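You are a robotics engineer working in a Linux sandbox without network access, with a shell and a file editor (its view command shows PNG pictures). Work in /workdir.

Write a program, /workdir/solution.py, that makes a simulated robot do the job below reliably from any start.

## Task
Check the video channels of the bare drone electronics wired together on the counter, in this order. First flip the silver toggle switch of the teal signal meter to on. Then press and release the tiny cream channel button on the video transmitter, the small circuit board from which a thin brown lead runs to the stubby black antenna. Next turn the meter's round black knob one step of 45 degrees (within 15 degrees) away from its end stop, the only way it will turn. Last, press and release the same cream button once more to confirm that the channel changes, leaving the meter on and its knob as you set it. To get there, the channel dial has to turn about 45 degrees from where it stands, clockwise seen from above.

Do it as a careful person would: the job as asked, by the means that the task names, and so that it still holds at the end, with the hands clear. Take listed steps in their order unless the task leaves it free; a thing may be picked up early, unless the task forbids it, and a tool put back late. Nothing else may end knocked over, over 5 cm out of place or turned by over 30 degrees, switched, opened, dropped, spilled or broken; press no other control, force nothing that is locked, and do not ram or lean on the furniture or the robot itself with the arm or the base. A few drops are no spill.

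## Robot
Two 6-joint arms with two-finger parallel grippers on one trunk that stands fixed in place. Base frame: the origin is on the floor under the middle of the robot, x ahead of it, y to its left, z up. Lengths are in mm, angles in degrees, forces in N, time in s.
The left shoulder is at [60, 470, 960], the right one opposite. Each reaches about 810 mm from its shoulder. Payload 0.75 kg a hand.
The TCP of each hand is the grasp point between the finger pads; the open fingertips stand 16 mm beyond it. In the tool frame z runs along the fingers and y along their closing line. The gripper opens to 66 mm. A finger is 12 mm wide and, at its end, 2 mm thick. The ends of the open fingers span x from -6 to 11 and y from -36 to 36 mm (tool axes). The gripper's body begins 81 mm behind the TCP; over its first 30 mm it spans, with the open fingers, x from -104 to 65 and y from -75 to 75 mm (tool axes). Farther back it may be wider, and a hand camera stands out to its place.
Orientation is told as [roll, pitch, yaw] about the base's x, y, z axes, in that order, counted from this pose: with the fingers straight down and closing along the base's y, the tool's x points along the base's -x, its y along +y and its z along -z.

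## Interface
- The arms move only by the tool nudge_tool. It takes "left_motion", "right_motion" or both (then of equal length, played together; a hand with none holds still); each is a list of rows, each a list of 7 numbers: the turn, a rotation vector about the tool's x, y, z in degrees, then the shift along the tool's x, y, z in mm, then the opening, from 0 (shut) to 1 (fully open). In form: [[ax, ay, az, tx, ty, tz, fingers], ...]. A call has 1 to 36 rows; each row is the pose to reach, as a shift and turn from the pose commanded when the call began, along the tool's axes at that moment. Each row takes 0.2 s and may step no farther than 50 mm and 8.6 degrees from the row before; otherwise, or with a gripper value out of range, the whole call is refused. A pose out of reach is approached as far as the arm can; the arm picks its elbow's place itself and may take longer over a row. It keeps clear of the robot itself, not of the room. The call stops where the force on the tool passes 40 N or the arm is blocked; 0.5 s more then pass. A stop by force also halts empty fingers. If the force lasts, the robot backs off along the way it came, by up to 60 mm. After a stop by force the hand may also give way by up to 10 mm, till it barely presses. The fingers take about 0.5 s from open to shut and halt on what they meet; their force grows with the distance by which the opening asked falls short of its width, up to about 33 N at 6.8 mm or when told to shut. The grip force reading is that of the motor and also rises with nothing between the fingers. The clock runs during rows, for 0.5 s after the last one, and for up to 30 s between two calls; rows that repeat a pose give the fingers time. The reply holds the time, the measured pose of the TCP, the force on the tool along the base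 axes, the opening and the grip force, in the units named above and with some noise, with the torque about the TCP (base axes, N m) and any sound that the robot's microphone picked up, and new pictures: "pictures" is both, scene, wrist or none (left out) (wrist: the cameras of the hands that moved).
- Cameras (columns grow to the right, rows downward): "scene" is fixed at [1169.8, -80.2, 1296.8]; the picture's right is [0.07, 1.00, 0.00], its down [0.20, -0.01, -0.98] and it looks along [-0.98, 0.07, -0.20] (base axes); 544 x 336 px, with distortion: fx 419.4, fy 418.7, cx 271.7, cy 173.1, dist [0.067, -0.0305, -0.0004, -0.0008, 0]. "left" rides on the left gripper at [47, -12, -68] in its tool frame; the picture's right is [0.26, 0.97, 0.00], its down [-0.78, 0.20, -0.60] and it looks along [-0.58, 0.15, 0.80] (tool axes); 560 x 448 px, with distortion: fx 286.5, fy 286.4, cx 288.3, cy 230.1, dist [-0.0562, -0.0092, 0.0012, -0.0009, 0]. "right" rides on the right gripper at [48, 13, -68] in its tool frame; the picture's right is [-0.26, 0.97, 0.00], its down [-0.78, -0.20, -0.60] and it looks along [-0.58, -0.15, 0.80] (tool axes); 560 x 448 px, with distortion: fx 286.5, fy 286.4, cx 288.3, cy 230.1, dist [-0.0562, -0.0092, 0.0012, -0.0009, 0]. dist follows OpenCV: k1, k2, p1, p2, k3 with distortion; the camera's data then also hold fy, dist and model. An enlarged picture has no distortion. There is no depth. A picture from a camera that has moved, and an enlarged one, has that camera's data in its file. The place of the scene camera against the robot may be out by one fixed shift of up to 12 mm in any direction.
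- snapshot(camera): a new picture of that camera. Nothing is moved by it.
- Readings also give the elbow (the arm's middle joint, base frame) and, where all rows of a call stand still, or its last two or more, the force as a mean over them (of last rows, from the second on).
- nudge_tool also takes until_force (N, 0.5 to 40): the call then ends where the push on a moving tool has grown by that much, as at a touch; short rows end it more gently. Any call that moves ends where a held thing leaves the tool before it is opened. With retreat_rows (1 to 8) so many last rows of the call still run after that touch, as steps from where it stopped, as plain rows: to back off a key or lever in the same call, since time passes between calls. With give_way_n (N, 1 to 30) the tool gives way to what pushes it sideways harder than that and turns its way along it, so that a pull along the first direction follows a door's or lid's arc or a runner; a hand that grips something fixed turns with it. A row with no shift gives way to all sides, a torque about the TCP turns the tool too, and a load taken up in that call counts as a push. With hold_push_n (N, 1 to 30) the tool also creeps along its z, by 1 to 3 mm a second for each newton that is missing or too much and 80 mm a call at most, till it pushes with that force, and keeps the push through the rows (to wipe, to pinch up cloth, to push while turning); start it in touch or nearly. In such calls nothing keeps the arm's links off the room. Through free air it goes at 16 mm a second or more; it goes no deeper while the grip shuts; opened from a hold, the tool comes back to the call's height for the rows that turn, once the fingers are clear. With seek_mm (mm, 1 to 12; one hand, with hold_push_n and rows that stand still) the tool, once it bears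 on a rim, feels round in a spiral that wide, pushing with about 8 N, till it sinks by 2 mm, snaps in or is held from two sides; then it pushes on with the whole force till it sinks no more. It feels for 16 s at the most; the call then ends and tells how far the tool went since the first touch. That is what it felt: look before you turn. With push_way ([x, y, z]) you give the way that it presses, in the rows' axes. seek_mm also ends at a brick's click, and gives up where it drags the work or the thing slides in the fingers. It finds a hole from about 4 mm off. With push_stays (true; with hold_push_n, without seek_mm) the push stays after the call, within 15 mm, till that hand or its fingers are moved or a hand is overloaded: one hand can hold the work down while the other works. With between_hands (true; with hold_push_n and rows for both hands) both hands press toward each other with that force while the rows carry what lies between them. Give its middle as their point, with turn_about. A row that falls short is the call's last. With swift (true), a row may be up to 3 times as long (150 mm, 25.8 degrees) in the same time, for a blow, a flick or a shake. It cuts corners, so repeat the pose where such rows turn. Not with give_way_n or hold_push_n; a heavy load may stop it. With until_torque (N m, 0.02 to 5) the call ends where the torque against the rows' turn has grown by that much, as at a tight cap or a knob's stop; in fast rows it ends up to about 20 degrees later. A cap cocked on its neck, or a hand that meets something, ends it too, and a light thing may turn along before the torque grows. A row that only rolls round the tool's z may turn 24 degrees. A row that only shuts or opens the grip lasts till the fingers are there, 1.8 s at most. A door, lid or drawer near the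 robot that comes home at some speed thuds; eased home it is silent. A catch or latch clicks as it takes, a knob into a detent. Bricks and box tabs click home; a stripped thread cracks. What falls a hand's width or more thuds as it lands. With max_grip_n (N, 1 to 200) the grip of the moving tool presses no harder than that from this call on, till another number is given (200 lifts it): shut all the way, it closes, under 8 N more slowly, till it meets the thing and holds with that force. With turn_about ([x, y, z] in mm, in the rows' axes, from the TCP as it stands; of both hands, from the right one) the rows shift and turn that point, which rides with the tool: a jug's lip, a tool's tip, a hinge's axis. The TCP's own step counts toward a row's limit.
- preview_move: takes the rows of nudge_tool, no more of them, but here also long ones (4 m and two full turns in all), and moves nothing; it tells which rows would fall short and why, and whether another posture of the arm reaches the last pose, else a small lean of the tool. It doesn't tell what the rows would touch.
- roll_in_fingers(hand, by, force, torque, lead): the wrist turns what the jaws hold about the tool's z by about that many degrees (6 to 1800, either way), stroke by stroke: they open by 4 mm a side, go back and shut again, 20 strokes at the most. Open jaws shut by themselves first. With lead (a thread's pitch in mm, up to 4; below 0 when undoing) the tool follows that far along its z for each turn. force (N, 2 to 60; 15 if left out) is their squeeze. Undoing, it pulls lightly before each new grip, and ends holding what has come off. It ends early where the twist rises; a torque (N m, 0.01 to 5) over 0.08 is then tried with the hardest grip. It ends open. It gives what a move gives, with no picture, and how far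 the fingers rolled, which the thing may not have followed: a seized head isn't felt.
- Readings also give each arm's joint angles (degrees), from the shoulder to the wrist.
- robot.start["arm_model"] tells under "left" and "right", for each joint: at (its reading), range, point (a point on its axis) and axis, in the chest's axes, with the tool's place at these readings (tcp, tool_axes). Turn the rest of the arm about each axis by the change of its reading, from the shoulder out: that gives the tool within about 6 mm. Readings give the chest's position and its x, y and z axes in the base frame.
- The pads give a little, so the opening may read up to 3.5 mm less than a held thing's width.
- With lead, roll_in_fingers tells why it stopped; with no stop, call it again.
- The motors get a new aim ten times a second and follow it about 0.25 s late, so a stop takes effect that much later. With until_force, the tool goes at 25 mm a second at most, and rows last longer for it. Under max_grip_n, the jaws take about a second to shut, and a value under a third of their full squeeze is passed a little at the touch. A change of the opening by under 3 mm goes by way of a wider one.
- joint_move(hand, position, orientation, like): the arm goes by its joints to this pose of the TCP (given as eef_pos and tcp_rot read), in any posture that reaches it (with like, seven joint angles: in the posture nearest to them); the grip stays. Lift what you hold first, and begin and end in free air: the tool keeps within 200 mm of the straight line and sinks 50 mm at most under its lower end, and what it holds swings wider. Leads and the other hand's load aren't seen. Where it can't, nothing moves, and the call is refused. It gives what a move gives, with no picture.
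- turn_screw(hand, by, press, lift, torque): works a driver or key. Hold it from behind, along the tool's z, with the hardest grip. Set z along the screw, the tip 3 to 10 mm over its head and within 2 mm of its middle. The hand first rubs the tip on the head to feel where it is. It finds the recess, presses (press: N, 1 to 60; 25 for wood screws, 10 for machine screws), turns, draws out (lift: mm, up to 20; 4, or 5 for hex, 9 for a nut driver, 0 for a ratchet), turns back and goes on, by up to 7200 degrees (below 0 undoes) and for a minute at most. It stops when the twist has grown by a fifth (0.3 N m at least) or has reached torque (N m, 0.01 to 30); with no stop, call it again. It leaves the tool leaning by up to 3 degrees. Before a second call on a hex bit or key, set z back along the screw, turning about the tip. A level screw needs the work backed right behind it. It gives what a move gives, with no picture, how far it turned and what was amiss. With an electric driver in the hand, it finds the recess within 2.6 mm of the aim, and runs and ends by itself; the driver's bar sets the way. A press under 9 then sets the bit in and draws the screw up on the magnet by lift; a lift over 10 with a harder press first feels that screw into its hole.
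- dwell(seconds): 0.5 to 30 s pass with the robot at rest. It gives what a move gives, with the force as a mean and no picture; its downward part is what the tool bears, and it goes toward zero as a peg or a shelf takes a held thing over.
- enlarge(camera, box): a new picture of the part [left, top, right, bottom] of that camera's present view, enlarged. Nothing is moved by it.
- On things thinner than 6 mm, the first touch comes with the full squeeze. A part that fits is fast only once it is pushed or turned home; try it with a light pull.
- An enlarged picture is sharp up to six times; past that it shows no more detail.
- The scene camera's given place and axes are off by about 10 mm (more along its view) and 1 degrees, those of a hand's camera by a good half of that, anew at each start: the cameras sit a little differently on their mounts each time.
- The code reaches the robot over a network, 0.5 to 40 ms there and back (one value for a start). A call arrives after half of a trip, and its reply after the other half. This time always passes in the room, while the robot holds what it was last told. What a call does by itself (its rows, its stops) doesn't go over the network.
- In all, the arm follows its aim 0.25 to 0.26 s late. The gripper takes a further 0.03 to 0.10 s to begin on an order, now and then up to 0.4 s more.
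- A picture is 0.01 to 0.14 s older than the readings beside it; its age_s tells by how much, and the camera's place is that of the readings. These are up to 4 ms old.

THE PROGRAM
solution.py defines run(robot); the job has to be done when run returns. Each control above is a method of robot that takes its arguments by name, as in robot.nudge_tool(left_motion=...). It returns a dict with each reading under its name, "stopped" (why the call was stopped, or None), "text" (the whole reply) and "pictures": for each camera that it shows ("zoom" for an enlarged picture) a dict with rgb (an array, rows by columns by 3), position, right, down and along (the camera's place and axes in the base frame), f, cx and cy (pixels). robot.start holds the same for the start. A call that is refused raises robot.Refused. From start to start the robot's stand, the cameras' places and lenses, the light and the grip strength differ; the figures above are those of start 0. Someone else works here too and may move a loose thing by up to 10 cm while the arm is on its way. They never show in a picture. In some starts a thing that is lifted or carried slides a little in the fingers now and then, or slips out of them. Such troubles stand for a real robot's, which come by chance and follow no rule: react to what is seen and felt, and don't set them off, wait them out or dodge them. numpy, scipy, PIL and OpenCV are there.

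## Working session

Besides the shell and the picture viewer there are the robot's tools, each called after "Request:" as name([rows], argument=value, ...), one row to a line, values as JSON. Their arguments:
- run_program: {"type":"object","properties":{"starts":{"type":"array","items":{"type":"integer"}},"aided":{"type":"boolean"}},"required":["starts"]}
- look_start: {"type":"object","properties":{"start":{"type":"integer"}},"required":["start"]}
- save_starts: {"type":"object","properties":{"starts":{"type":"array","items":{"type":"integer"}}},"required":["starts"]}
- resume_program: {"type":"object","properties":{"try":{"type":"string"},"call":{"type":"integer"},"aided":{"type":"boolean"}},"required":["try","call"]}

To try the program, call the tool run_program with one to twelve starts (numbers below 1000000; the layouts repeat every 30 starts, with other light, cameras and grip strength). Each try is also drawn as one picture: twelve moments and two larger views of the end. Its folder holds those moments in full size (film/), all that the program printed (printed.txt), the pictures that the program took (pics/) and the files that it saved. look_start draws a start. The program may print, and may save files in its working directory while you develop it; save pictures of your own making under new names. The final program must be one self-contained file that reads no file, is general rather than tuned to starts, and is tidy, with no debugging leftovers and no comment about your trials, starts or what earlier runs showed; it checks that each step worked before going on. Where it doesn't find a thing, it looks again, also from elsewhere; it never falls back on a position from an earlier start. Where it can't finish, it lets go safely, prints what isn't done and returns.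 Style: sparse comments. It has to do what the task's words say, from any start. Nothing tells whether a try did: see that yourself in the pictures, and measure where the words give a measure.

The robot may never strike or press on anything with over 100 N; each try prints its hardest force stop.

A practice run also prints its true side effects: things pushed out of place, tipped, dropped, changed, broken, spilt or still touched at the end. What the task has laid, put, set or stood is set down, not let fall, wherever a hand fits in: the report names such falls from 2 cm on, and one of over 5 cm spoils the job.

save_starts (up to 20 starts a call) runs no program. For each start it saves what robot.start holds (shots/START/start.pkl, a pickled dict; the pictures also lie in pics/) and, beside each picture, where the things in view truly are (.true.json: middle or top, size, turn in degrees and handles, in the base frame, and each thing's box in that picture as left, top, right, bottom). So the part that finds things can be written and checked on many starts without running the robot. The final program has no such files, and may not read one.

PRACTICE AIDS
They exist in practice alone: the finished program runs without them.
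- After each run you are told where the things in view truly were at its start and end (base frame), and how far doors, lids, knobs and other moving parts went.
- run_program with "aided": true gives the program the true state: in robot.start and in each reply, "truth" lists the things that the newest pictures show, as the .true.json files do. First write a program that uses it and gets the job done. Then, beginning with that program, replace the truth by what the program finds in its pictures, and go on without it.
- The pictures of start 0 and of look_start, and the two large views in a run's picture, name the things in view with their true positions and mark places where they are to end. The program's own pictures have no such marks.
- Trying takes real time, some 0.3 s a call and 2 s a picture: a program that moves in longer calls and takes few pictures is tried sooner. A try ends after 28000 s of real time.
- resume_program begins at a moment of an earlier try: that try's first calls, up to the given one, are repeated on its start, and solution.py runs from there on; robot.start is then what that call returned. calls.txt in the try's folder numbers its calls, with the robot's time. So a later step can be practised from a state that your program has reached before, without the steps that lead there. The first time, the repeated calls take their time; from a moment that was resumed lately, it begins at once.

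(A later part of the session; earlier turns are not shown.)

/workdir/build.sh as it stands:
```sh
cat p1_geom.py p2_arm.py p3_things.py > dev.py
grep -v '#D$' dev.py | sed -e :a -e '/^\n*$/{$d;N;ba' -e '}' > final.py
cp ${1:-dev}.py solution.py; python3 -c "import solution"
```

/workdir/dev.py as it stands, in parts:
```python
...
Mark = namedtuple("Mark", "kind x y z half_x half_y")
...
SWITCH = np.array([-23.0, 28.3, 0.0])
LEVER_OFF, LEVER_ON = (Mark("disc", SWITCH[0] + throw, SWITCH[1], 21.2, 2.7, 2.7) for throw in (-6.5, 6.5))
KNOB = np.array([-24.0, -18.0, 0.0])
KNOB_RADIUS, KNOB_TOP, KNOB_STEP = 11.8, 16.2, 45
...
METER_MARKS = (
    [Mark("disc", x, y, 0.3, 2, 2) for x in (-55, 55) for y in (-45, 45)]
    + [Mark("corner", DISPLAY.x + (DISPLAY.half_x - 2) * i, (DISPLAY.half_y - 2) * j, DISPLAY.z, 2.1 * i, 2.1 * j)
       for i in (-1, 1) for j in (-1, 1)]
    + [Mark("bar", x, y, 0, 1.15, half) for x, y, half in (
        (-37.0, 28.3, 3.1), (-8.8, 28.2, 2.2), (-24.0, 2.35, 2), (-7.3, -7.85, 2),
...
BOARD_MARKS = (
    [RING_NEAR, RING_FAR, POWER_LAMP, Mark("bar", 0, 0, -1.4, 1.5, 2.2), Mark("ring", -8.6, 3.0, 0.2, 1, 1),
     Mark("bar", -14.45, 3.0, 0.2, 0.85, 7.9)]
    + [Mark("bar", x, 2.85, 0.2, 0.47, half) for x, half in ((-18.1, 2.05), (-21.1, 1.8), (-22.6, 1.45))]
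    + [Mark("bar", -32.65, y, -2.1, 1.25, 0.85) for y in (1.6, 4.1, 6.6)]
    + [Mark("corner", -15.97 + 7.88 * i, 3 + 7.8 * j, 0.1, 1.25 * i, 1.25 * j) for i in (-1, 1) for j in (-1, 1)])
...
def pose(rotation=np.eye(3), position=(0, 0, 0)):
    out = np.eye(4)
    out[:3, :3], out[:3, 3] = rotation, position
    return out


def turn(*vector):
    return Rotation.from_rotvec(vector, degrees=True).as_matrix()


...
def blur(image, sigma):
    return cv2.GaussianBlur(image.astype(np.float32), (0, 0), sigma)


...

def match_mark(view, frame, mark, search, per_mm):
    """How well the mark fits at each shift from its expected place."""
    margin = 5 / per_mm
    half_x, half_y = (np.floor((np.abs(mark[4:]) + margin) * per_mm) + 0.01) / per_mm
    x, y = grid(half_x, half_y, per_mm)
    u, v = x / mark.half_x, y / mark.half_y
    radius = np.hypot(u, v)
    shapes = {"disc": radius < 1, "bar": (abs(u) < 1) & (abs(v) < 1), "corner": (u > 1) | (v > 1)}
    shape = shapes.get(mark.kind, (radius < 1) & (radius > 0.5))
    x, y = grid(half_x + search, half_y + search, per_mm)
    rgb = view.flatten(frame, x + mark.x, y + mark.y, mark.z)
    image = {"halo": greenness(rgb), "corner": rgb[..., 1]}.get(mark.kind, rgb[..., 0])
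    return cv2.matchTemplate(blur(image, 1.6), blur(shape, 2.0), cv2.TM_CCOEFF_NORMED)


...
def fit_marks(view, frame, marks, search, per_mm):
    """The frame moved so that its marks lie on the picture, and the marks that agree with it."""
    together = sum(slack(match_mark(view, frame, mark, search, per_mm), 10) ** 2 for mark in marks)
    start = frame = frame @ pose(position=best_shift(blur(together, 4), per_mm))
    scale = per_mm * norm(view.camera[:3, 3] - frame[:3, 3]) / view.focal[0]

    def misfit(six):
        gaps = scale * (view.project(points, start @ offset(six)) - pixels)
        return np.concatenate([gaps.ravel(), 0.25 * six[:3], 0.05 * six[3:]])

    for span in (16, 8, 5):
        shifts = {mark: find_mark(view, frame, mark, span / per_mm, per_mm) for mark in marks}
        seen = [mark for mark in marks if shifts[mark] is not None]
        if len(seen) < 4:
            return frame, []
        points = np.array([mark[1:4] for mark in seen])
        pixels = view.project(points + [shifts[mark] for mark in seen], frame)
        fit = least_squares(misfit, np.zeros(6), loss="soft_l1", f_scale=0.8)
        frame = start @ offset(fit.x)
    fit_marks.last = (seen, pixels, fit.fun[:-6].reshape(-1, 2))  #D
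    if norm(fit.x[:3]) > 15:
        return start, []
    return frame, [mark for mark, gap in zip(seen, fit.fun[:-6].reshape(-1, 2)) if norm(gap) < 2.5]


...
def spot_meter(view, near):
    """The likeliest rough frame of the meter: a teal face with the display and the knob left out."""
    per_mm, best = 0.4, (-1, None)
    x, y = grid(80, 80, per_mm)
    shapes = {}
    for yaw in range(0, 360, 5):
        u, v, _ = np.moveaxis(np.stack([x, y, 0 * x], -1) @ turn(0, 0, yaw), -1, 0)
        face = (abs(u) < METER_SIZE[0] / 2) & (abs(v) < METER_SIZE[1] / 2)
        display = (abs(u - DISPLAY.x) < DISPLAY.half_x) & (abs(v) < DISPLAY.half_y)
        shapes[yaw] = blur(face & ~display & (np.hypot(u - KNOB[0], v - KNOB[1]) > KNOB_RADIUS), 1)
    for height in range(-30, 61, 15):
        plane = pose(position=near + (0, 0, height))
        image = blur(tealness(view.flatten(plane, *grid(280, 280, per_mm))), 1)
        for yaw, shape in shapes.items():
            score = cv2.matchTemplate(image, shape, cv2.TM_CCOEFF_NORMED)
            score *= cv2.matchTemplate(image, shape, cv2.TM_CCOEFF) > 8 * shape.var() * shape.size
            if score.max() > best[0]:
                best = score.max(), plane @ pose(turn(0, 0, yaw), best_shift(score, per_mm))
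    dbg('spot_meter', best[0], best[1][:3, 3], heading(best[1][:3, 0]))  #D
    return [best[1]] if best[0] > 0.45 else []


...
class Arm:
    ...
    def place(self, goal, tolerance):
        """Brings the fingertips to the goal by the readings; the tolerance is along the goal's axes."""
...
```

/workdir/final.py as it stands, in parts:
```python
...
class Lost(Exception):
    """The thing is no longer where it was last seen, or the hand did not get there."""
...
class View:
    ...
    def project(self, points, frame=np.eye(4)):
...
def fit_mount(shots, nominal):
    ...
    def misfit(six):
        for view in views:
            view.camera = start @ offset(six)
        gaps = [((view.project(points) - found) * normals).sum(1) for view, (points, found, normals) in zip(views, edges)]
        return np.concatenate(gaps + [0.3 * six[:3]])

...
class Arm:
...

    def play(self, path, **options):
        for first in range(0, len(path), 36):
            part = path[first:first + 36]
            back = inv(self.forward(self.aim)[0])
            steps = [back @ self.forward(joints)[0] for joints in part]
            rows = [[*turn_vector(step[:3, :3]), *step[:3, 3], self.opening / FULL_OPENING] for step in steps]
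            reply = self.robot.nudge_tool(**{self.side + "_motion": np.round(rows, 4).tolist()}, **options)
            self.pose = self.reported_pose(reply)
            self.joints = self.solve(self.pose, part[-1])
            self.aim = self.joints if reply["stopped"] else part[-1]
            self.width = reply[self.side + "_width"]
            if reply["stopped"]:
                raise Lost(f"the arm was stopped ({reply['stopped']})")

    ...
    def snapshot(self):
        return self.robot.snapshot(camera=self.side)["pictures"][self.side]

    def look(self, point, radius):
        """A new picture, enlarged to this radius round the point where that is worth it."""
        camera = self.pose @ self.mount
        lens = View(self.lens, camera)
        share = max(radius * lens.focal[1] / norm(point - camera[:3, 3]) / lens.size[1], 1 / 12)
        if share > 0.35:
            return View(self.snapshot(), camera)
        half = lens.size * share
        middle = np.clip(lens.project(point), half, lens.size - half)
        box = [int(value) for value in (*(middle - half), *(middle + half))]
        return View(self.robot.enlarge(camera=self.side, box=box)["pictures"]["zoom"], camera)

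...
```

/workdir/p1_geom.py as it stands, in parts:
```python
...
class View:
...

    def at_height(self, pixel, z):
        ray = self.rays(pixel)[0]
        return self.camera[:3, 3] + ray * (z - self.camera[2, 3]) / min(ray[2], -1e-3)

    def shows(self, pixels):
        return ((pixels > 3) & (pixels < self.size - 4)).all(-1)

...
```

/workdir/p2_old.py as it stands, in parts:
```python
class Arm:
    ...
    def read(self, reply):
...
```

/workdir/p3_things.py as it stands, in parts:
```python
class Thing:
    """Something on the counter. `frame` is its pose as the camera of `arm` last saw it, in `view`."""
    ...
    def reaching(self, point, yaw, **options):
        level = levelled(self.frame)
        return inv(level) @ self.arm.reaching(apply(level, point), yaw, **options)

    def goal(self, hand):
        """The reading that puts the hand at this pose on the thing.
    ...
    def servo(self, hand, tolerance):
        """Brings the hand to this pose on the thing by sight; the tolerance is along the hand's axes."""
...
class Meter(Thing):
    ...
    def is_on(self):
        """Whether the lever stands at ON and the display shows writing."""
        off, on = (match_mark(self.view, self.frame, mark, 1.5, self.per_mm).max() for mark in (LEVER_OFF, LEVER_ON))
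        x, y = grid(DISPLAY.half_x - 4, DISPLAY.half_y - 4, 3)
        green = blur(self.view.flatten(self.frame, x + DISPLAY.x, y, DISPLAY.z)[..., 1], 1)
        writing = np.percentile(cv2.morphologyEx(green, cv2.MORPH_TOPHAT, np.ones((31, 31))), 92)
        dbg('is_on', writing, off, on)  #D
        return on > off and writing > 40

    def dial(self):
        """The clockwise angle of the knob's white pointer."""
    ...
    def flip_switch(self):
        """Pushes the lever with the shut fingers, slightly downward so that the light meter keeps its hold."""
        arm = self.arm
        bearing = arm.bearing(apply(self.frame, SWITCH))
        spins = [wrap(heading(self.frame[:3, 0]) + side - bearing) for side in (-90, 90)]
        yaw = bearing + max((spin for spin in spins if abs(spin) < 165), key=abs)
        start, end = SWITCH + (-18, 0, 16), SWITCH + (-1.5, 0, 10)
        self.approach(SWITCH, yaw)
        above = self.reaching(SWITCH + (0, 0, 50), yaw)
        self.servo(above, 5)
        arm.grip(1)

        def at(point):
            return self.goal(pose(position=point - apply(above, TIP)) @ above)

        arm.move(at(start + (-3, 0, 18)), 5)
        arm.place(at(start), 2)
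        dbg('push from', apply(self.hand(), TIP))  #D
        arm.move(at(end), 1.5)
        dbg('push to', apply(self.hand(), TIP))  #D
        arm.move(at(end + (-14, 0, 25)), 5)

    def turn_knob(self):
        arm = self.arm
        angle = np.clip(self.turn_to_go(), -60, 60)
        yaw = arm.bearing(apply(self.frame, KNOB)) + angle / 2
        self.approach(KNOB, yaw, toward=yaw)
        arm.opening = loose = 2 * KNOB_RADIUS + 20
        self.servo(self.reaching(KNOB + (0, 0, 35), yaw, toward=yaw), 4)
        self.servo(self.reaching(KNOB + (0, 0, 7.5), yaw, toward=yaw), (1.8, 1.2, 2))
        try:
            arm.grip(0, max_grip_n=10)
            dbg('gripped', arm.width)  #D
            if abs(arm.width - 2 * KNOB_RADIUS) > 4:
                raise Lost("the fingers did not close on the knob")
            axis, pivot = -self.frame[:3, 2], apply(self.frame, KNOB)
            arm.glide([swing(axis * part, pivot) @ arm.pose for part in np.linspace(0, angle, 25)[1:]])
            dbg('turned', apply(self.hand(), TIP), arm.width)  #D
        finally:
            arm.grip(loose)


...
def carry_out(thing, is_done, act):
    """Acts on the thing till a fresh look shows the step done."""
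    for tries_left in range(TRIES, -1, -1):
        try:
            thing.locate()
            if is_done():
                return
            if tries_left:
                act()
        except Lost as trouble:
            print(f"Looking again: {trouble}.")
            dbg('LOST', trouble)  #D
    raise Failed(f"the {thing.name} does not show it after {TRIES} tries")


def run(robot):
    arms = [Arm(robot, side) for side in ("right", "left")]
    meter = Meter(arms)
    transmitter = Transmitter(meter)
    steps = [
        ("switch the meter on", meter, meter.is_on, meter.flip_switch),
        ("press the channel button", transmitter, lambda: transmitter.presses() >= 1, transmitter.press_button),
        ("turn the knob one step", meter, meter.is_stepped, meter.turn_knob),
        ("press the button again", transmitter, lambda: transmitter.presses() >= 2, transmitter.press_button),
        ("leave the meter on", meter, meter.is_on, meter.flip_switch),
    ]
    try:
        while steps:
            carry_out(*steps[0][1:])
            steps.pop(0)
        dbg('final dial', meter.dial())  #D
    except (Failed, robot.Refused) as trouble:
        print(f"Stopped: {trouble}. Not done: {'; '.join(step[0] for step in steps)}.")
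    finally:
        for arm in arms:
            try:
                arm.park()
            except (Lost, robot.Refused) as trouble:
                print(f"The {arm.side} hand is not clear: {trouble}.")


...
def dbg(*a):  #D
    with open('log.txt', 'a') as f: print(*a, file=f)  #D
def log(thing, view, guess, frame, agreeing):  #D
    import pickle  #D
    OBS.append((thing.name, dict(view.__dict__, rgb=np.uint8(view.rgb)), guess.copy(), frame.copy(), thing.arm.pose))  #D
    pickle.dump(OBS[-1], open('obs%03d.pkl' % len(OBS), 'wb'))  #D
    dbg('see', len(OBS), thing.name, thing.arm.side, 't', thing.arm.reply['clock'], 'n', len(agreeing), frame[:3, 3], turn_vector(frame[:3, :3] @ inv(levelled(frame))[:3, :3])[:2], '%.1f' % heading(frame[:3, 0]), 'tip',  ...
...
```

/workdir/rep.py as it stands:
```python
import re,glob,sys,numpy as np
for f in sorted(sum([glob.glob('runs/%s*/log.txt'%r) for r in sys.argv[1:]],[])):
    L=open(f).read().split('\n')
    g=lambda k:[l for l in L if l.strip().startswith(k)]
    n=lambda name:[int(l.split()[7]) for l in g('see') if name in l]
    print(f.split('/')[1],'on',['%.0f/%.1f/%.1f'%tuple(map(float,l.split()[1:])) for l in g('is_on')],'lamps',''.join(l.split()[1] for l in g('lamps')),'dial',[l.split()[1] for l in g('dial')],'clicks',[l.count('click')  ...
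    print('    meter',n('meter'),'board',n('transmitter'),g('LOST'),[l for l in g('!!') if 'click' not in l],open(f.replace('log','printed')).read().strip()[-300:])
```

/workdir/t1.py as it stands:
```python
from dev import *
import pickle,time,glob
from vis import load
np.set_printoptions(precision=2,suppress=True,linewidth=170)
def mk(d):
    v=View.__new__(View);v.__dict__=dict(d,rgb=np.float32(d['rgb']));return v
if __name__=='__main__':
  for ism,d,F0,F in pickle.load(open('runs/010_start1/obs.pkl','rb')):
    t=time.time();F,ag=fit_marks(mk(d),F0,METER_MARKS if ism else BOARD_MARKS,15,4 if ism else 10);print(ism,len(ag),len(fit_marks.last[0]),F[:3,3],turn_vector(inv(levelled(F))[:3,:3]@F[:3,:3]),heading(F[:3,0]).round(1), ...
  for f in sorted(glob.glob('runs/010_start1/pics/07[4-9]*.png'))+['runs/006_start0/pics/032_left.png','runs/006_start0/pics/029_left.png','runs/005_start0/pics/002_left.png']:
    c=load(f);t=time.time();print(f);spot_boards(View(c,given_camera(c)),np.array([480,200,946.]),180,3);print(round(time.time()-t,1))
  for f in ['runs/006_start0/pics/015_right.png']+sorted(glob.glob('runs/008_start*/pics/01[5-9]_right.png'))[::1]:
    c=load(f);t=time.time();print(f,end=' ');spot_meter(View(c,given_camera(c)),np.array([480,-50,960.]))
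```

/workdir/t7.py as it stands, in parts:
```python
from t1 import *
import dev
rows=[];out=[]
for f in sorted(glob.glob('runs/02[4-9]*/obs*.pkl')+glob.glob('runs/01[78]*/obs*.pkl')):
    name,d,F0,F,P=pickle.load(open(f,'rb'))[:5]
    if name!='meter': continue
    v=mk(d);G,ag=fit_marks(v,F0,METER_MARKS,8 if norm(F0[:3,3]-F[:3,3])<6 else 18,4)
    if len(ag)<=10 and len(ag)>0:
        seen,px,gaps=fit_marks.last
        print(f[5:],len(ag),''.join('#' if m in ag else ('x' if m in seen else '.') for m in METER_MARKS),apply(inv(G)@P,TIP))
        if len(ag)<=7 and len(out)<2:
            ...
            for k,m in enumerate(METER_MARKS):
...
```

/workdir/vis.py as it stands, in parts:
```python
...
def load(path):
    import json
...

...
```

View /workdir/pics/a.png

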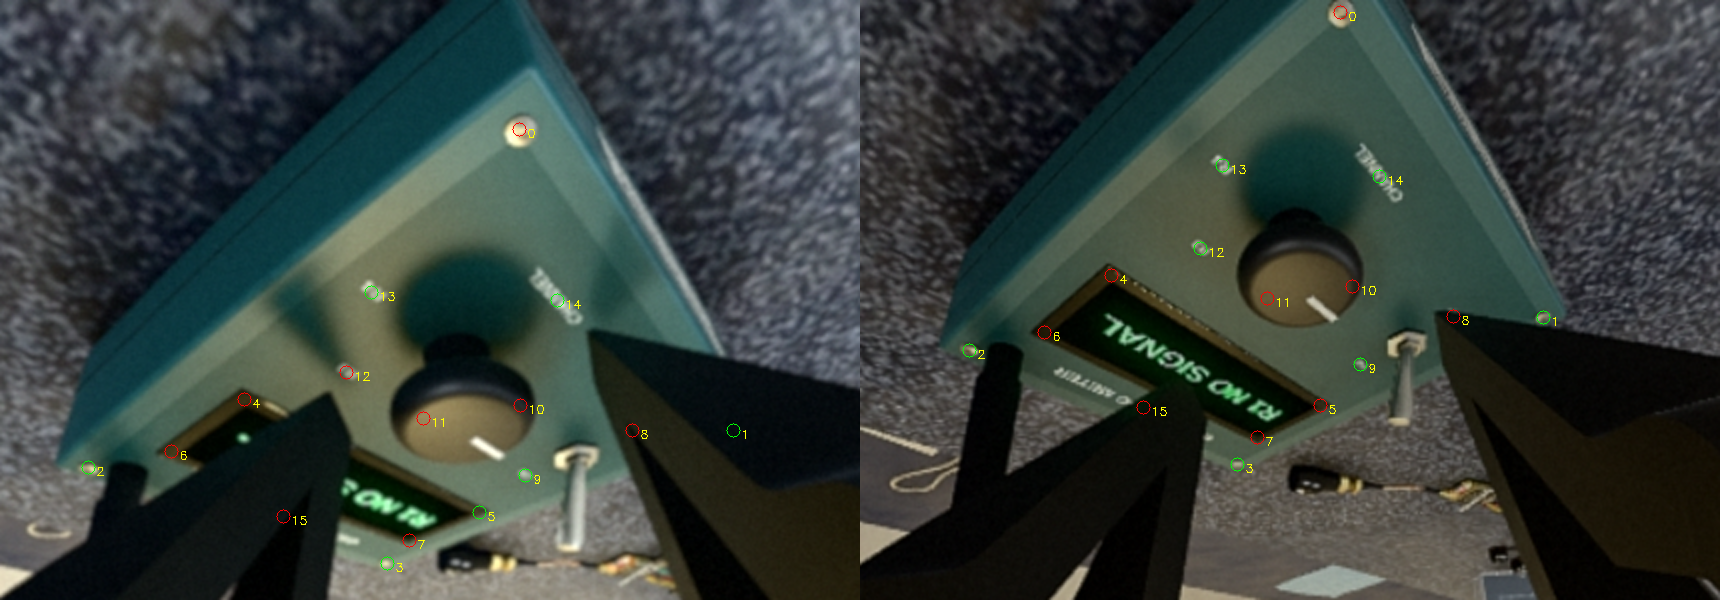

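```bash
cd /workdir && python3 - <<'E'
s=open('p1_geom.py').read()
s=s.replace('''def match_mark(view''','''def correlate(image, shape):
    """How like the shape each part of the image is; nothing where it hardly stands out."""
    contrast = cv2.matchTemplate(image, shape, cv2.TM_CCOEFF) / (shape.var() * shape.size)
    return cv2.matchTemplate(image, shape, cv2.TM_CCOEFF_NORMED) * (contrast > 8)


def match_mark(view''')
s=s.replace("return cv2.matchTemplate(blur(image, 1.6), blur(shape, 2.0), cv2.TM_CCOEFF_NORMED)","return correlate(blur(image, 1.6), blur(shape, 2.0))")
s=s.replace("""            score = cv2.matchTemplate(image, shape, cv2.TM_CCOEFF_NORMED)
            score *= cv2.matchTemplate(image, shape, cv2.TM_CCOEFF) > 8 * shape.var() * shape.size
""","""            score = correlate(image, shape)
""")
s=s.replace("if norm(gap) < 2.5]","if norm(gap) < 3.5]")
open('p1_geom.py','w').write(s)
s=open('p3_things.py').read()
s=s.replace("""        off, on = (match_mark(self.view, self.frame, mark, 1.5, self.per_mm).max() for mark in (LEVER_OFF, LEVER_ON))
""","""        lever = match_mark(self.view, self.frame, LEVER_ON, 1.5, self.per_mm).max()
""").replace("dbg('is_on', writing, off, on)","dbg('is_on', writing, 0, lever)").replace("return on > off and writing > 40","return lever > 0.65 and writing > 40")
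s=s.replace("SWITCH + (-1.5, 0, 10)","SWITCH + (0.5, 0, 10)")
open('p3_things.py','w').write(s)
s=open('p1_geom.py').read()
s=s.replace("""LEVER_OFF, LEVER_ON = (Mark("disc", SWITCH[0] + throw, SWITCH[1], 21.2, 2.7, 2.7) for throw in (-6.5, 6.5))""","""LEVER_ON = Mark("disc", *(SWITCH + (6.5, 0, 21.2)), 2.7, 2.7)""")
open('p1_geom.py','w').write(s)
E
sh build.sh; cat > t8.py <<'E'
from t1 import *
import dev,sys,collections
dev.dbg=lambda *a:None
rng=np.random.default_rng(0)
C=collections.defaultdict(collections.Counter);D=collections.defaultdict(list)
for f in sorted(sum([glob.glob('runs/%s*/obs*.pkl'%r) for r in sys.argv[1:]],[])):
    name,d,F0,F,P=pickle.load(open(f,'rb'))[:5];v=mk(d)
    M,pm=(METER_MARKS,4) if name=='meter' else (BOARD_MARKS,10)
    G,ag=fit_marks(v,F0,M,8 if norm(F0[:3,3]-F[:3,3])<6 else 18,pm)
    C[name][len(ag)]+=1
    if len(ag)>=6:
        D[name].append(norm(G[:3,3]-F[:3,3]))
        for k in range(2):
            a=rng.uniform(0,360);W=F@pose(turn(0,0,rng.uniform(-30,30)),turn(0,0,a)@(rng.uniform(25,70),0,0))
            H,ag=fit_marks(v,W,M,8,pm)
            if norm(H[:3,3]-F[:3,3])>3: C[name+' wrong'][len(ag)]+=1
for k in C: print(k,sorted(C[k].items()))
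for k in D: print(k,np.percentile(D[k],[50,90,100]))
E
python3 t8.py 024 018 017; python3 t7.py
```

```text
meter [(7, 2), (8, 5), (9, 5), (10, 4), (11, 6), (12, 2), (13, 7), (14, 8), (15, 44), (16, 11)]
meter wrong [(0, 151), (2, 2), (3, 14), (4, 18), (5, 3)]
transmitter [(0, 20), (3, 2), (4, 2), (10, 2), (13, 7), (14, 41), (15, 46), (16, 4)]
transmitter wrong [(0, 192), (2, 1), (3, 4), (4, 3)]
meter [0.   0.02 0.64]
transmitter [0.   0.   1.94]
018_start8/obs017.pkl 8 .###.xx###..#..# [-25.03 -18.79  99.48]
018_start8/obs018.pkl 10 ####x##..#..###. [-24.2  -18.37  32.11]
018_start8/obs019.pkl 8 #.####x..#..x##. [-24.29 -17.58   7.01]
024_start30/obs018.pkl 10 ..###.##.##.###. [-24.18 -17.71  32.76]
024_start31/obs021.pkl 8 #.#...x###..###. [-24.37 -17.89  35.21]
024_start31/obs022.pkl 8 #.##..x.##..###. [-24.26 -17.83   9.96]
024_start31/obs023.pkl 8 #.##..x.##..###. [-24.   -17.51   8.86]
024_start32/obs019.pkl 10 #.##x.####..###. [-24.17 -17.95   5.81]
024_start38/obs017.pkl 9 .###.#x###x.#..# [-23.64 -19.48  99.9 ]
024_start38/obs018.pkl 9 x###x##..#..###. [-24.29 -17.39  34.13]
024_start38/obs019.pkl 10 #.#####..#..###. [-23.66 -17.49   7.84]
024_start41/obs018.pkl 9 .###.#.###..#..# [-23.85 -18.64 101.42]
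024_start41/obs019.pkl 9 ####..#..#..###. [-24.59 -17.22  34.83]
024_start41/obs020.pkl 7 #.##.#...#..x##. [-23.91 -17.44   5.49]
024_start41/obs021.pkl 7 #.##.#...#..x##. [-23.82 -18.15   6.81]
024_start45/obs018.pkl 9 #.##x.##.#..###. [-21.75 -18.57  34.6 ]
```

```bash
cd /workdir && python3 - <<'E'
s=open('p3_things.py').read()
s=s.replace("""        self.servo(self.reaching(KNOB + (0, 0, 35), yaw, toward=yaw), 4)
        self.servo(self.reaching(KNOB + (0, 0, 7.5), yaw, toward=yaw), (1.8, 1.2, 2))
""","""        self.servo(self.reaching(KNOB + (0, 0, KNOB_TOP + 12), yaw, toward=yaw), 4)
        arm.place(self.goal(self.reaching(KNOB + (0, 0, 7.5), yaw, toward=yaw)), (1.4, 1, 1.6))
""")
s=s.replace("""        ("leave the meter on", meter, meter.is_on, meter.flip_switch),
""","""        ("leave the meter on", meter, meter.is_on, meter.flip_switch),
        ("leave the knob as set", meter, meter.is_stepped, meter.turn_knob),
""").replace("        dbg('final dial', meter.dial())  #D\n","")
open('p3_things.py','w').write(s)
E
sh build.sh; cat > fake.py <<'E'
_rng=np.random.default_rng(5);_approach=Thing.approach;_count=[0]
def _fake(self,*a,**k):
    _count[0]+=1
    if _count[0]%2:
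        ang=_rng.uniform(0,360);self.frame=pose(position=turn(0,0,ang)@(_rng.uniform(40,100),0,0))@self.frame@pose(turn(0,0,_rng.uniform(-25,25)));dbg('FAKE',ang,self.frame[:3,3])
    return _approach(self,*a,**k)
Thing.approach=_fake
_run=run
def run(robot):
    global _rng
    _rng=np.random.default_rng(int(robot.start['pictures']['left']['rgb'].sum()));_run(robot)
E
cat dev.py fake.py > solution.py
```

```text
(no output)
```

Request:
run_program(starts=[33,48,50], aided=true)

```text
start 33: the program ran to its end; ended at 426 s after 179 calls; force stops 0; side effects: none; picture: runs/025_start33/film.png
truly, at the start (base frame, mm): meter power switch middle [443.0, -42.0, 987.0], turned to -18.0 degrees (shut -18.0, open 18.0); channel dial middle [446.0, -88.0, 985.0], turned to -0.0 degrees (shut 0.0, open 180.0); battery pack middle [461.0, 455.0, 949.0], turned -87.0 degrees; black battery lead middle [462.0, 406.0, 949.0]; red battery lead middle [468.0, 406.0, 949.0]; balance plug middle [459.0, 385.0, 942.0], turned -134.0 degrees; third drone motor bell middle [400.0, 308.0, 950.0], turned to -0.0 degrees (shut 0.0, open 360.0); battery plug middle [468.0, 377.0, 943.0], turned 78.0 degrees; drone power socket middle [469.0, 371.0, 943.0], turned 78.0 degrees; fourth drone motor middle [413.0, 267.0, 947.0], turned 9.0 degrees; motor leads middle [436.0, 281.0, 945.0]; fourth drone motor bell middle [411.0, 258.0, 947.0], turned to 0.2 degrees (shut 0.0, open 360.0); flight stack case lid middle [546.0, 375.0, 974.0], turned to -0.0 degrees (shut 0.0, open 170.0); flight stack case middle [554.0, 382.0, 973.0], turned -51.0 degrees; first drone motor bell middle [544.0, 316.0, 947.0], turned to -0.0 degrees (shut 0.0, open 360.0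); flight controller board middle [491.0, 230.0, 944.0], turned -84.0 degrees
truly, at the end (base frame, mm): meter power switch middle [450.0, -40.0, 987.0], turned to 18.0 degrees (shut -18.0, open 18.0); channel dial middle [443.0, -86.0, 985.0], turned to 41.1 degrees (shut 0.0, open 180.0); battery pack middle [461.0, 455.0, 949.0], turned -87.0 degrees; black battery lead middle [462.0, 406.0, 949.0]; balance lead middle [464.0, 407.0, 946.0]; red battery lead middle [468.0, 406.0, 949.0]; third drone motor bell middle [400.0, 308.0, 950.0], turned to -0.0 degrees (shut 0.0, open 360.0); balance plug middle [459.0, 385.0, 942.0], turned -134.0 degrees; third drone motor middle [406.0, 311.0, 947.0], turned 35.0 degrees; battery plug middle [468.0, 377.0, 943.0], turned 78.0 degrees; drone power socket middle [469.0, 371.0, 943.0], turned 78.0 degrees; motor leads middle [432.0, 304.0, 946.0]; black power lead middle [465.0, 336.0, 942.0]; red power lead middle [477.0, 337.0, 942.0]; fourth drone motor middle [413.0, 267.0, 947.0], turned 9.0 degrees; motor leads middle [436.0, 281.0, 945.0]
truly, parts that move: meter power switch turns from -18 (shut) to 18 (open) degrees: -18 at the start, -18 to 18 on the way, 18 at the end; channel dial turns from 0 (shut) to 180 (open) degrees: -0 at the start, -0 to 41.1 on the way, 41.1 at the end; third drone motor bell turns from 0 (shut) to 360 (open) degrees: -0 at the start, -0 to -0 on the way, -0 at the end; fourth drone motor bell turns from 0 (shut) to 360 (open) degrees: 0.2 at the start, 0.2 to 0.2 on the way, 0.2 at the end; flight stack case lid turns from 0 (shut) to 170 (open) degrees: -0 at the start, -0 to -0 on the way, -0 at the end; first drone motor bell turns from 0 (shut) to 360 (open) degrees: -0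 at the start, -0 to -0 on the way, -0 at the end; throttle stick turns from -26 (shut) to 26 (open) degrees: -26 at the start, -26 to -26 on the way, -26 at the end; channel button slides from 0 (shut) to 0 (open) mm: -0 at the start, -0 to 0.5 on the way, -0 at the end
Looking again: the meter does not show where it was.
Looking again: the transmitter does not show where it was.
Looking again: the meter does not show where it was.
Looking again: the transmitter does not show where it was.

start 48: the program ran to its end; ended at 389 s after 165 calls; force stops 0; side effects: none; picture: runs/025_start48/film.png
truly, at the start (base frame, mm): meter power switch middle [393.0, 8.0, 987.0], turned to -18.0 degrees (shut -18.0, open 18.0); channel dial middle [396.0, -38.0, 985.0], turned to -0.0 degrees (shut 0.0, open 180.0); black battery lead middle [412.0, 456.0, 949.0]; battery pack middle [411.0, 505.0, 949.0], turned -87.0 degrees; red battery lead middle [418.0, 456.0, 949.0]; balance lead middle [414.0, 457.0, 946.0]; third drone motor bell middle [350.0, 358.0, 950.0], turned to -0.0 degrees (shut 0.0, open 360.0); balance plug middle [409.0, 435.0, 942.0], turned -134.0 degrees; third drone motor middle [356.0, 361.0, 947.0], turned 35.0 degrees; drone power socket middle [419.0, 421.0, 943.0], turned 78.0 degrees; motor leads middle [382.0, 354.0, 946.0]; black power lead middle [415.0, 386.0, 942.0]; red power lead middle [427.0, 387.0, 942.0]; motor leads middle [386.0, 331.0, 945.0]; fourth drone motor middle [363.0, 317.0, 947.0], turned 9.0 degrees; flight stack case lid middle [496.0, 425.0, 974.0], turned to -0.0 degrees (shut 0.0, open 170.0)
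truly, at the end (base frame, mm): meter power switch middle [402.0, 8.0, 987.0], turned to 18.0 degrees (shut -18.0, open 18.0); channel dial middle [395.0, -37.0, 985.0], turned to 43.7 degrees (shut 0.0, open 180.0); black battery lead middle [412.0, 456.0, 949.0]; battery pack middle [411.0, 505.0, 949.0], turned -87.0 degrees; red battery lead middle [418.0, 456.0, 949.0]; balance lead middle [414.0, 457.0, 946.0]; third drone motor bell middle [350.0, 358.0, 950.0], turned to -0.0 degrees (shut 0.0, open 360.0); balance plug middle [409.0, 435.0, 942.0], turned -134.0 degrees; third drone motor middle [356.0, 361.0, 947.0], turned 35.0 degrees; battery plug middle [418.0, 427.0, 943.0], turned 78.0 degrees; drone power socket middle [419.0, 421.0, 943.0], turned 78.0 degrees; motor leads middle [382.0, 354.0, 946.0]; black power lead middle [415.0, 386.0, 942.0]; red power lead middle [427.0, 387.0, 942.0]; motor leads middle [386.0, 331.0, 945.0]; fourth drone motor middle [363.0, 317.0, 947.0], turned 9.0 degrees
truly, parts that move: meter power switch turns from -18 (shut) to 18 (open) degrees: -18 at the start, -18 to 18 on the way, 18 at the end; channel dial turns from 0 (shut) to 180 (open) degrees: -0 at the start, -0 to 43.7 on the way, 43.7 at the end; third drone motor bell turns from 0 (shut) to 360 (open) degrees: -0 at the start, -0 to -0 on the way, -0 at the end; flight stack case lid turns from 0 (shut) to 170 (open) degrees: -0 at the start, -0 to -0 on the way, -0 at the end; throttle stick turns from -26 (shut) to 26 (open) degrees: -26 at the start, -26 to -26 on the way, -26 at the end; first drone motor bell turns from 0 (shut) to 360 (open) degrees: -0 at the start, -0 to -0 on the way, -0 at the end; second drone motor bell turns from 0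 (shut) to 360 (open) degrees: 0 at the start, 0 to 0 on the way, 0 at the end; fourth drone motor bell turns from 0 (shut) to 360 (open) degrees: 0.2 at the start, 0.2 to 0.2 on the way, 0.2 at the end
Looking again: the meter does not show where it was.
Looking again: the transmitter does not show where it was.
Looking again: the meter does not show where it was.
Looking again: the transmitter does not show where it was.

start 50: the program ran to its end; ended at 358 s after 158 calls; force stops 0; side effects: none; picture: runs/025_start50/film.png
truly, at the start (base frame, mm): meter power switch middle [493.0, 8.0, 987.0], turned to -18.0 degrees (shut -18.0, open 18.0); channel dial middle [496.0, -38.0, 985.0], turned to -0.0 degrees (shut 0.0, open 180.0); third drone motor bell middle [450.0, 358.0, 950.0], turned to -0.0 degrees (shut 0.0, open 360.0); third drone motor middle [456.0, 361.0, 947.0], turned 35.0 degrees; black battery lead middle [512.0, 456.0, 949.0]; battery pack middle [511.0, 505.0, 949.0], turned -87.0 degrees; balance plug middle [509.0, 435.0, 942.0], turned -134.0 degrees; motor leads middle [482.0, 354.0, 946.0]; red battery lead middle [518.0, 456.0, 949.0]; fourth drone motor middle [463.0, 317.0, 947.0], turned 9.0 degrees; battery plug middle [518.0, 427.0, 943.0], turned 78.0 degrees; fourth drone motor bell middle [461.0, 308.0, 947.0], turned to 0.2 degrees (shut 0.0, open 360.0); drone power socket middle [519.0, 421.0, 943.0], turned 78.0 degrees; motor leads middle [486.0, 331.0, 945.0]; black power lead middle [515.0, 386.0, 942.0]; speed controller board middle [524.0, 357.0, 946.0], turned -86.0 degrees
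truly, at the end (base frame, mm): meter power switch middle [503.0, 10.0, 987.0], turned to 18.0 degrees (shut -18.0, open 18.0); channel dial middle [496.0, -36.0, 985.0], turned to 43.6 degrees (shut 0.0, open 180.0); third drone motor bell middle [450.0, 358.0, 950.0], turned to -0.0 degrees (shut 0.0, open 360.0); third drone motor middle [456.0, 361.0, 947.0], turned 35.0 degrees; black battery lead middle [512.0, 456.0, 949.0]; battery pack middle [511.0, 505.0, 949.0], turned -87.0 degrees; balance lead middle [514.0, 457.0, 946.0]; motor leads middle [482.0, 354.0, 946.0]; balance plug middle [509.0, 435.0, 942.0], turned -134.0 degrees; red battery lead middle [518.0, 456.0, 949.0]; fourth drone motor middle [463.0, 317.0, 947.0], turned 9.0 degrees; fourth drone motor bell middle [461.0, 308.0, 947.0], turned to 0.2 degrees (shut 0.0, open 360.0); battery plug middle [518.0, 427.0, 943.0], turned 78.0 degrees; drone power socket middle [519.0, 421.0, 943.0], turned 78.0 degrees; motor leads middle [486.0, 331.0, 945.0]; black power lead middle [515.0, 386.0, 942.0]
truly, parts that move: meter power switch turns from -18 (shut) to 18 (open) degrees: -18 at the start, -18 to 18 on the way, 18 at the end; channel dial turns from 0 (shut) to 180 (open) degrees: -0 at the start, -0 to 43.6 on the way, 43.6 at the end; third drone motor bell turns from 0 (shut) to 360 (open) degrees: -0 at the start, -0 to -0 on the way, -0 at the end; fourth drone motor bell turns from 0 (shut) to 360 (open) degrees: 0.2 at the start, 0.2 to 0.2 on the way, 0.2 at the end; throttle stick turns from -26 (shut) to 26 (open) degrees: -26 at the start, -26 to -26 on the way, -26 at the end; throttle stick gimbal turns from -26 (shut) to 26 (open) degrees: -0 at the start, -0 to -0 on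 the way, -0 at the end; radio power switch turns from -18 (shut) to 18 (open) degrees: -18 at the start, -18 to -18 on the way, -18 at the end; flight stack case lid turns from 0 (shut) to 170 (open) degrees: -0 at the start, -0 to -0 on the way, -0 at the end
Looking again: the meter does not show where it was.
Looking again: the transmitter does not show where it was.
Looking again: the meter does not show where it was.
Looking again: the transmitter does not show where it was.
```

```bash
cd /workdir && python3 rep.py 025; sh build.sh
```

```text
025_start33 on ['2/0.0/0.4', '2/0.0/-0.0', '145/0.0/1.0', '156/0.0/1.0'] lamps 334441 dial ['-1', '-1', '-1', '0', '0', '42', '42'] clicks [1, 1, 1] grip ['23.2'] places 29
    meter [15, 15, 4, 3, 15, 15, 13, 15, 15, 0, 0, 13, 13, 11, 15, 15, 15] board [13, 15, 0, 4, 4, 3, 0, 0, 0, 0, 3, 0, 0, 16, 15, 14, 14, 14, 14, 13, 16, 16, 0, 0, 3, 0, 0, 0, 0, 0, 0, 16, 16, 14, 14, 14, 14, 14, 15] ['LOST the meter does not show where it was', 'LOST the transmitter does not show where it was', 'LOST the meter does not show where it was', 'LOST the transmitter does not show where it was'] [] Looking again: the meter does not show where it was.
Looking again: the transmitter does not show where it was.
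Looking again: the meter does not show where it was.
Looking again: the transmitter does not show where it was.
025_start48 on ['4/0.0/0.3', '4/0.0/-0.0', '145/0.0/1.0', '148/0.0/0.9'] lamps 334441 dial ['0', '0', '0', '-2', '-2', '44', '44'] clicks [1, 1, 1] grip ['23.4'] places 20
    meter [11, 15, 4, 5, 15, 14, 13, 15, 15, 0, 4, 3, 0, 15, 15, 13, 9, 15, 15, 15] board [0, 0, 0, 15, 15, 3, 0, 0, 0, 5, 15, 15, 14, 14, 14, 14, 15, 15, 4, 0, 0, 3, 0, 15, 15, 15, 15, 16, 15, 15] ['LOST the meter does not show where it was', 'LOST the transmitter does not show where it was', 'LOST the meter does not show where it was', 'LOST the transmitter does not show where it was'] [] Looking again: the meter does not show where it was.
Looking again: the transmitter does not show where it was.
Looking again: the meter does not show where it was.
Looking again: the transmitter does not show where it was.
025_start50 on ['1/0.0/-0.0', '1/0.0/0.2', '162/0.0/1.0', '170/0.0/1.0'] lamps 334441 dial ['0', '0', '0', '0', '0', '45', '45'] clicks [1, 1, 1] grip ['23.3'] places 18
    meter [15, 15, 0, 3, 13, 14, 14, 16, 15, 4, 0, 14, 9, 8, 16, 15, 15] board [0, 4, 0, 15, 15, 0, 4, 0, 0, 4, 16, 15, 14, 13, 13, 13, 15, 15, 0, 0, 0, 3, 0, 0, 15, 15, 14, 14, 13, 13, 15] ['LOST the meter does not show where it was', 'LOST the transmitter does not show where it was', 'LOST the meter does not show where it was', 'LOST the transmitter does not show where it was'] [] Looking again: the meter does not show where it was.
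Looking again: the transmitter does not show where it was.
Looking again: the meter does not show where it was.
Looking again: the transmitter does not show where it was.
```

```bash
cd /workdir && python3 - <<'E'
s=open('p2_arm.py').read()
s=s.replace('''    def play(self, path''','''    def call(self, control, **arguments):
        try:
            return getattr(self.robot, control)(**arguments)
        except self.robot.Refused as refusal:
            raise Lost(f"{control} was refused ({refusal})") from None

    def play(self, path''')
s=s.replace('''self.robot.nudge_tool(**{''','''self.call("nudge_tool", **{''')
s=s.replace('''self.robot.snapshot(camera''','''self.call("snapshot", camera''')
s=s.replace('''self.robot.enlarge(camera''','''self.call("enlarge", camera''')
open('p2_arm.py','w').write(s)
s=open('p3_things.py').read()
s=s.replace("except (Failed, robot.Refused) as","except Failed as").replace("except (Lost, robot.Refused) as","except Lost as")
open('p3_things.py','w').write(s)
s=open('p1_geom.py').read()
s=s.replace("""        gaps = [((view.project(points) - found) * normals).sum(1) for view, (points, found, normals) in zip(views, edges)]""","""        gaps = [((view.project(points) - found) * normals).sum(1)
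                for view, (points, found, normals) in zip(views, edges)]""")
open('p1_geom.py','w').write(s)
E
sh build.sh final; wc -l final.py; awk 'length>120{print FILENAME": "FNR}' final.py; grep -n -E "dbg|log\(|#D|pickle|open\(" final.py; python3 -m pyflakes final.py 2>&1 | head; python3 - <<'E'
import re,ast
s=open('/workdir/final.py').read()
t=ast.parse(s)
names={n.name for n in ast.walk(t) if isinstance(n,(ast.FunctionDef,ast.ClassDef))}|{n.id for n in ast.walk(t) if isinstance(n,ast.Name) and isinstance(n.ctx,ast.Store)}|{n.attr for n in ast.walk(t) if isinstance(n,ast.Attribute) and isinstance(n.ctx,ast.Store)}|{a.asname or a.name for n in ast.walk(t) if isinstance(n,(ast.Import,ast.ImportFrom)) for a in n.names}
print([n for n in names if len(re.findall(r'\b%s\b'%n,s))<2])
print(re.findall(r'[^\n]\n{1,2}(?:def|class) \w+|\n{4,}\w+ \w+',s))
E
sed -n '/^class Thing/,$p' final.py
```

```text
802 final.py
python3.13: No module named pyflakes
['at_height', 'run']
[]
class Thing:
    """Something on the counter. `frame` is its pose as the camera of `arm` last saw it, in `view`."""

    def __init__(self, arms):
        self.arms = arms
        self.arm = self.frame = self.view = None

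    def track(self, search, guess=None):
        guess = self.frame if guess is None else guess
        view = self.arm.look(apply(guess, self.middle), self.radius + search)
        frame, agreeing = fit_marks(view, guess, self.marks, search, self.per_mm)
        if len(agreeing) < 6:
            raise Lost(f"the {self.name} does not show where it was")
        self.frame, self.view = frame, view

    def inspect(self, point, distance, spin):
        """Looks down on the point with the nearer arm, and finds the thing round it."""
        self.arm, other = sorted(self.arms, key=lambda arm: norm(point - arm.shoulder) - 30 * (arm is self.arm))
        other.park()
        self.arm.overlook(point, distance, spin)
        known = [self.frame] if self.frame is not None and norm(self.frame[:3, 3] - point) < 50 else []
        for guess in chain(known, self.guesses(point)):
            with suppress(Lost):
                return self.track(18, guess)
        raise Lost(f"the {self.name} is not in view")

    def locate(self):
        """Leaves a camera straight over the thing, searching the counter if need be."""
        for spin in (150, 90):
            lookouts = [np.array([x, y, self.likely_height()]) for x, y in LOOKOUTS]
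            if self.frame is not None:
                lookouts.sort(key=lambda point: norm(point - self.frame[:3, 3]))
                with suppress(Lost):
                    return self.inspect(self.frame[:3, 3], NEAR_VIEW, spin)
            for point in lookouts:
                with suppress(Lost):
                    self.inspect(point, FAR_VIEW, spin)
                    return self.inspect(self.frame[:3, 3], NEAR_VIEW, spin)
        raise Failed(f"the {self.name} was not found")

    def hand(self):
        return inv(self.frame) @ self.arm.pose

    def reaching(self, point, yaw, **options):
        level = levelled(self.frame)
        return inv(level) @ self.arm.reaching(apply(level, point), yaw, **options)

    def goal(self, hand):
        """The reading that puts the hand at this pose on the thing.

        The thing lies level, so a tilt that it seems to have is the camera's and must not slant the way there.
        """
        way = way_to(hand, self.hand())[3:]
        self.frame = pose(position=(levelled(self.frame) - self.frame)[:3, :3] @ way) @ self.frame
        return self.frame @ hand

    def approach(self, point, yaw, **options):
        self.arm.move(self.goal(self.reaching((*point[:2], 105), yaw, **options)))
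        self.track(15)

    def servo(self, hand, tolerance):
        """Brings the hand to this pose on the thing by sight; the tolerance is along the hand's axes."""
        for _ in range(5):
            self.arm.place(self.goal(hand), 0.8 * np.array(tolerance))
            self.track(8)
            if (abs(miss(hand, self.hand())) < tolerance).all():
                return
        raise Lost(f"the hand does not settle over the {self.name}")


class Meter(Thing):
    name, marks, per_mm, middle, radius = "meter", METER_MARKS, 4, (0, 0, 0), 75
    dial_goal = None

    def likely_height(self):
        return self.arms[0].shoulder[2]

    def guesses(self, near):
        yield from spot_meter(self.arm.look(near, 300), near)

    def is_on(self):
        """Whether the lever stands at ON and the display shows writing."""
        lever = match_mark(self.view, self.frame, LEVER_ON, 1.5, self.per_mm).max()
        x, y = grid(DISPLAY.half_x - 4, DISPLAY.half_y - 4, 3)
        green = blur(self.view.flatten(self.frame, x + DISPLAY.x, y, DISPLAY.z)[..., 1], 1)
        writing = np.percentile(cv2.morphologyEx(green, cv2.MORPH_TOPHAT, np.ones((31, 31))), 92)
        return lever > 0.65 and writing > 40

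    def dial(self):
        """The clockwise angle of the knob's white pointer."""
        angles, radii = np.mgrid[0:360, 3:9.6:0.5]
        cos, sin = np.cos(np.radians(angles)), np.sin(np.radians(angles))
        left, middle, right = (
            self.view.flatten(self.frame, KNOB[0] + radii * sin + aside * cos, KNOB[1] + radii * cos - aside * sin,
                              KNOB_TOP).min(2) for aside in (-2, 0, 2))
        ridge = gaussian_filter1d((middle - np.maximum(left, right)).mean(1), 4, mode="wrap")
        if ridge.max() < 15:
            raise Lost("the knob's pointer does not show")
        return wrap(float(ridge.argmax()))

    def turn_to_go(self):
        if self.dial_goal is None:
            self.dial_goal = self.dial() + KNOB_STEP
        return wrap(self.dial_goal - self.dial())

    def is_stepped(self):
        return abs(self.turn_to_go()) < 8

    def flip_switch(self):
        """Pushes the lever with the shut fingers, slightly downward so that the light meter keeps its hold."""
        arm = self.arm
        bearing = arm.bearing(apply(self.frame, SWITCH))
        spins = [wrap(heading(self.frame[:3, 0]) + side - bearing) for side in (-90, 90)]
        yaw = bearing + max((spin for spin in spins if abs(spin) < 165), key=abs)
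        start, end = SWITCH + (-18, 0, 16), SWITCH + (0.5, 0, 10)
        self.approach(SWITCH, yaw)
        above = self.reaching(SWITCH + (0, 0, 50), yaw)
        self.servo(above, 5)
        arm.grip(1)

        def at(point):
            return self.goal(pose(position=point - apply(above, TIP)) @ above)

        arm.move(at(start + (-3, 0, 18)), 5)
        arm.place(at(start), 2)
        arm.move(at(end), 1.5)
        arm.move(at(end + (-14, 0, 25)), 5)

    def turn_knob(self):
        arm = self.arm
        angle = np.clip(self.turn_to_go(), -60, 60)
        yaw = arm.bearing(apply(self.frame, KNOB)) + angle / 2
        self.approach(KNOB, yaw, toward=yaw)
        arm.opening = loose = 2 * KNOB_RADIUS + 20
        self.servo(self.reaching(KNOB + (0, 0, KNOB_TOP + 12), yaw, toward=yaw), 4)
        arm.place(self.goal(self.reaching(KNOB + (0, 0, 7.5), yaw, toward=yaw)), (1.4, 1, 1.6))
        try:
            arm.grip(0, max_grip_n=10)
            if abs(arm.width - 2 * KNOB_RADIUS) > 4:
                raise Lost("the fingers did not close on the knob")
            axis, pivot = -self.frame[:3, 2], apply(self.frame, KNOB)
            arm.glide([swing(axis * part, pivot) @ arm.pose for part in np.linspace(0, angle, 25)[1:]])
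        finally:
            arm.grip(loose)


class Transmitter(Thing):
    name, marks, per_mm, middle, radius = "transmitter", BOARD_MARKS, 10, (-15, 2, 0), 20

    def __init__(self, meter):
        super().__init__(meter.arms)
        self.meter = meter
        self.lit = None
        self.strokes = self.confirmed = 0

    def likely_height(self):
        return self.meter.frame[2, 3] - METER_SIZE[2] + BUTTON_HEIGHT

    def guesses(self, near):
        yield from spot_boards(self.arm.look(near, 140), near, 160, 3)

    def redness(self, point):
        x, y = grid(0.4, 0.3, 10)
        return self.view.flatten(self.frame, x + point[0], y + point[1], point[2])[..., 0].mean()

    def presses(self):
        """How many presses the channel lamps have confirmed."""
        glows = [self.redness(point) for point in CHANNEL_LAMPS]
        threshold = (max(*glows, self.redness(POWER_LAMP[1:4])) + self.redness(BARE_BOARD)) / 2
        lit = [glow > threshold for glow in glows]
        if self.strokes and lit != self.lit:
            self.confirmed, self.strokes = self.confirmed + 1, 0
        self.lit = lit
        return self.confirmed

    def press_button(self):
        """Presses with the edge of the shut fingers, which fits between the shield and the antenna plug."""
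        arm = self.arm
        spot, yaw = np.array([2.6, -0.2, 0]), heading(self.frame[:3, 0])
        self.approach(spot + (-30, 0, 0), yaw)
        self.servo(self.reaching(spot + (-8, 0, 40), yaw), 6)
        arm.opening = 1
        self.servo(self.reaching(spot + (0, 0, 17), yaw), (1.2, 0.7, 4))
        for _ in range(12):
            if apply(self.hand(), TIP)[2] > 8:
                arm.dip((1, 2, 3, 3))
        self.track(5)
        *aside, gap = apply(self.hand(), TIP) - spot
        if (np.abs(aside) > (2.2, 1.3)).any():
            raise Lost("the fingertips drifted off the button")
        self.strokes += 1
        # A firm stroke and a brisk release keep the contact from bouncing.
        arm.dip(np.linspace(0, gap + 5 + self.strokes, 4)[1:])
        arm.dip((-20, -40, -50))


def carry_out(thing, is_done, act):
    """Acts on the thing till a fresh look shows the step done."""
    for tries_left in range(TRIES, -1, -1):
        try:
            thing.locate()
            if is_done():
                return
            if tries_left:
                act()
        except Lost as trouble:
            print(f"Looking again: {trouble}.")
    raise Failed(f"the {thing.name} does not show it after {TRIES} tries")


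def run(robot):
    arms = [Arm(robot, side) for side in ("right", "left")]
    meter = Meter(arms)
    transmitter = Transmitter(meter)
    steps = [
        ("switch the meter on", meter, meter.is_on, meter.flip_switch),
        ("press the channel button", transmitter, lambda: transmitter.presses() >= 1, transmitter.press_button),
        ("turn the knob one step", meter, meter.is_stepped, meter.turn_knob),
        ("press the button again", transmitter, lambda: transmitter.presses() >= 2, transmitter.press_button),
        ("leave the meter on", meter, meter.is_on, meter.flip_switch),
        ("leave the knob as set", meter, meter.is_stepped, meter.turn_knob),
    ]
    try:
        while steps:
            carry_out(*steps[0][1:])
            steps.pop(0)
    except Failed as trouble:
        print(f"Stopped: {trouble}. Not done: {'; '.join(step[0] for step in steps)}.")
    finally:
        for arm in arms:
            try:
                arm.park()
            except Lost as trouble:
                print(f"The {arm.side} hand is not clear: {trouble}.")
```

```bash
cd /workdir && python3 - <<'E'
s=open('p1_geom.py').read()
a=s.index("    def at_height");b=s.index("    def shows")
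open('p1_geom.py','w').write(s[:a]+s[b:])
E
sh build.sh; cat > rep.py <<'E'
import re,glob,sys,numpy as np
for f in sorted(sum([glob.glob('runs/%s*/log.txt'%r) for r in sys.argv[1:]],[])):
    L=open(f).read().split('\n')
    g=lambda k:[l for l in L if l.strip().startswith(k)]
    n=lambda name:np.array([int(l.split()[7]) for l in g('see') if name in l])
    mm=lambda a:'%d/%d(%d)'%(a[a>5].min(),max([0,*a[a<6]]),(a<6).sum())
    print(f.split('/')[1][4:],'on',*['%.0f/%.1f'%tuple(map(float,l.split()[1::2])) for l in g('is_on')],'lamps',''.join(l.split()[1] for l in g('lamps')),'dial',*[l.split()[1] for l in g('dial')][2:],'clicks',*[l.count('click') for l in g('!!')],'places',len(g('place')),'mounts',len(g('mount')),'meter',mm(n('meter')),'board',mm(n('transmitter')),*g('LOST'),*[l for l in g('!!') if 'click' not in l])
E
```

```text
(no output)
```

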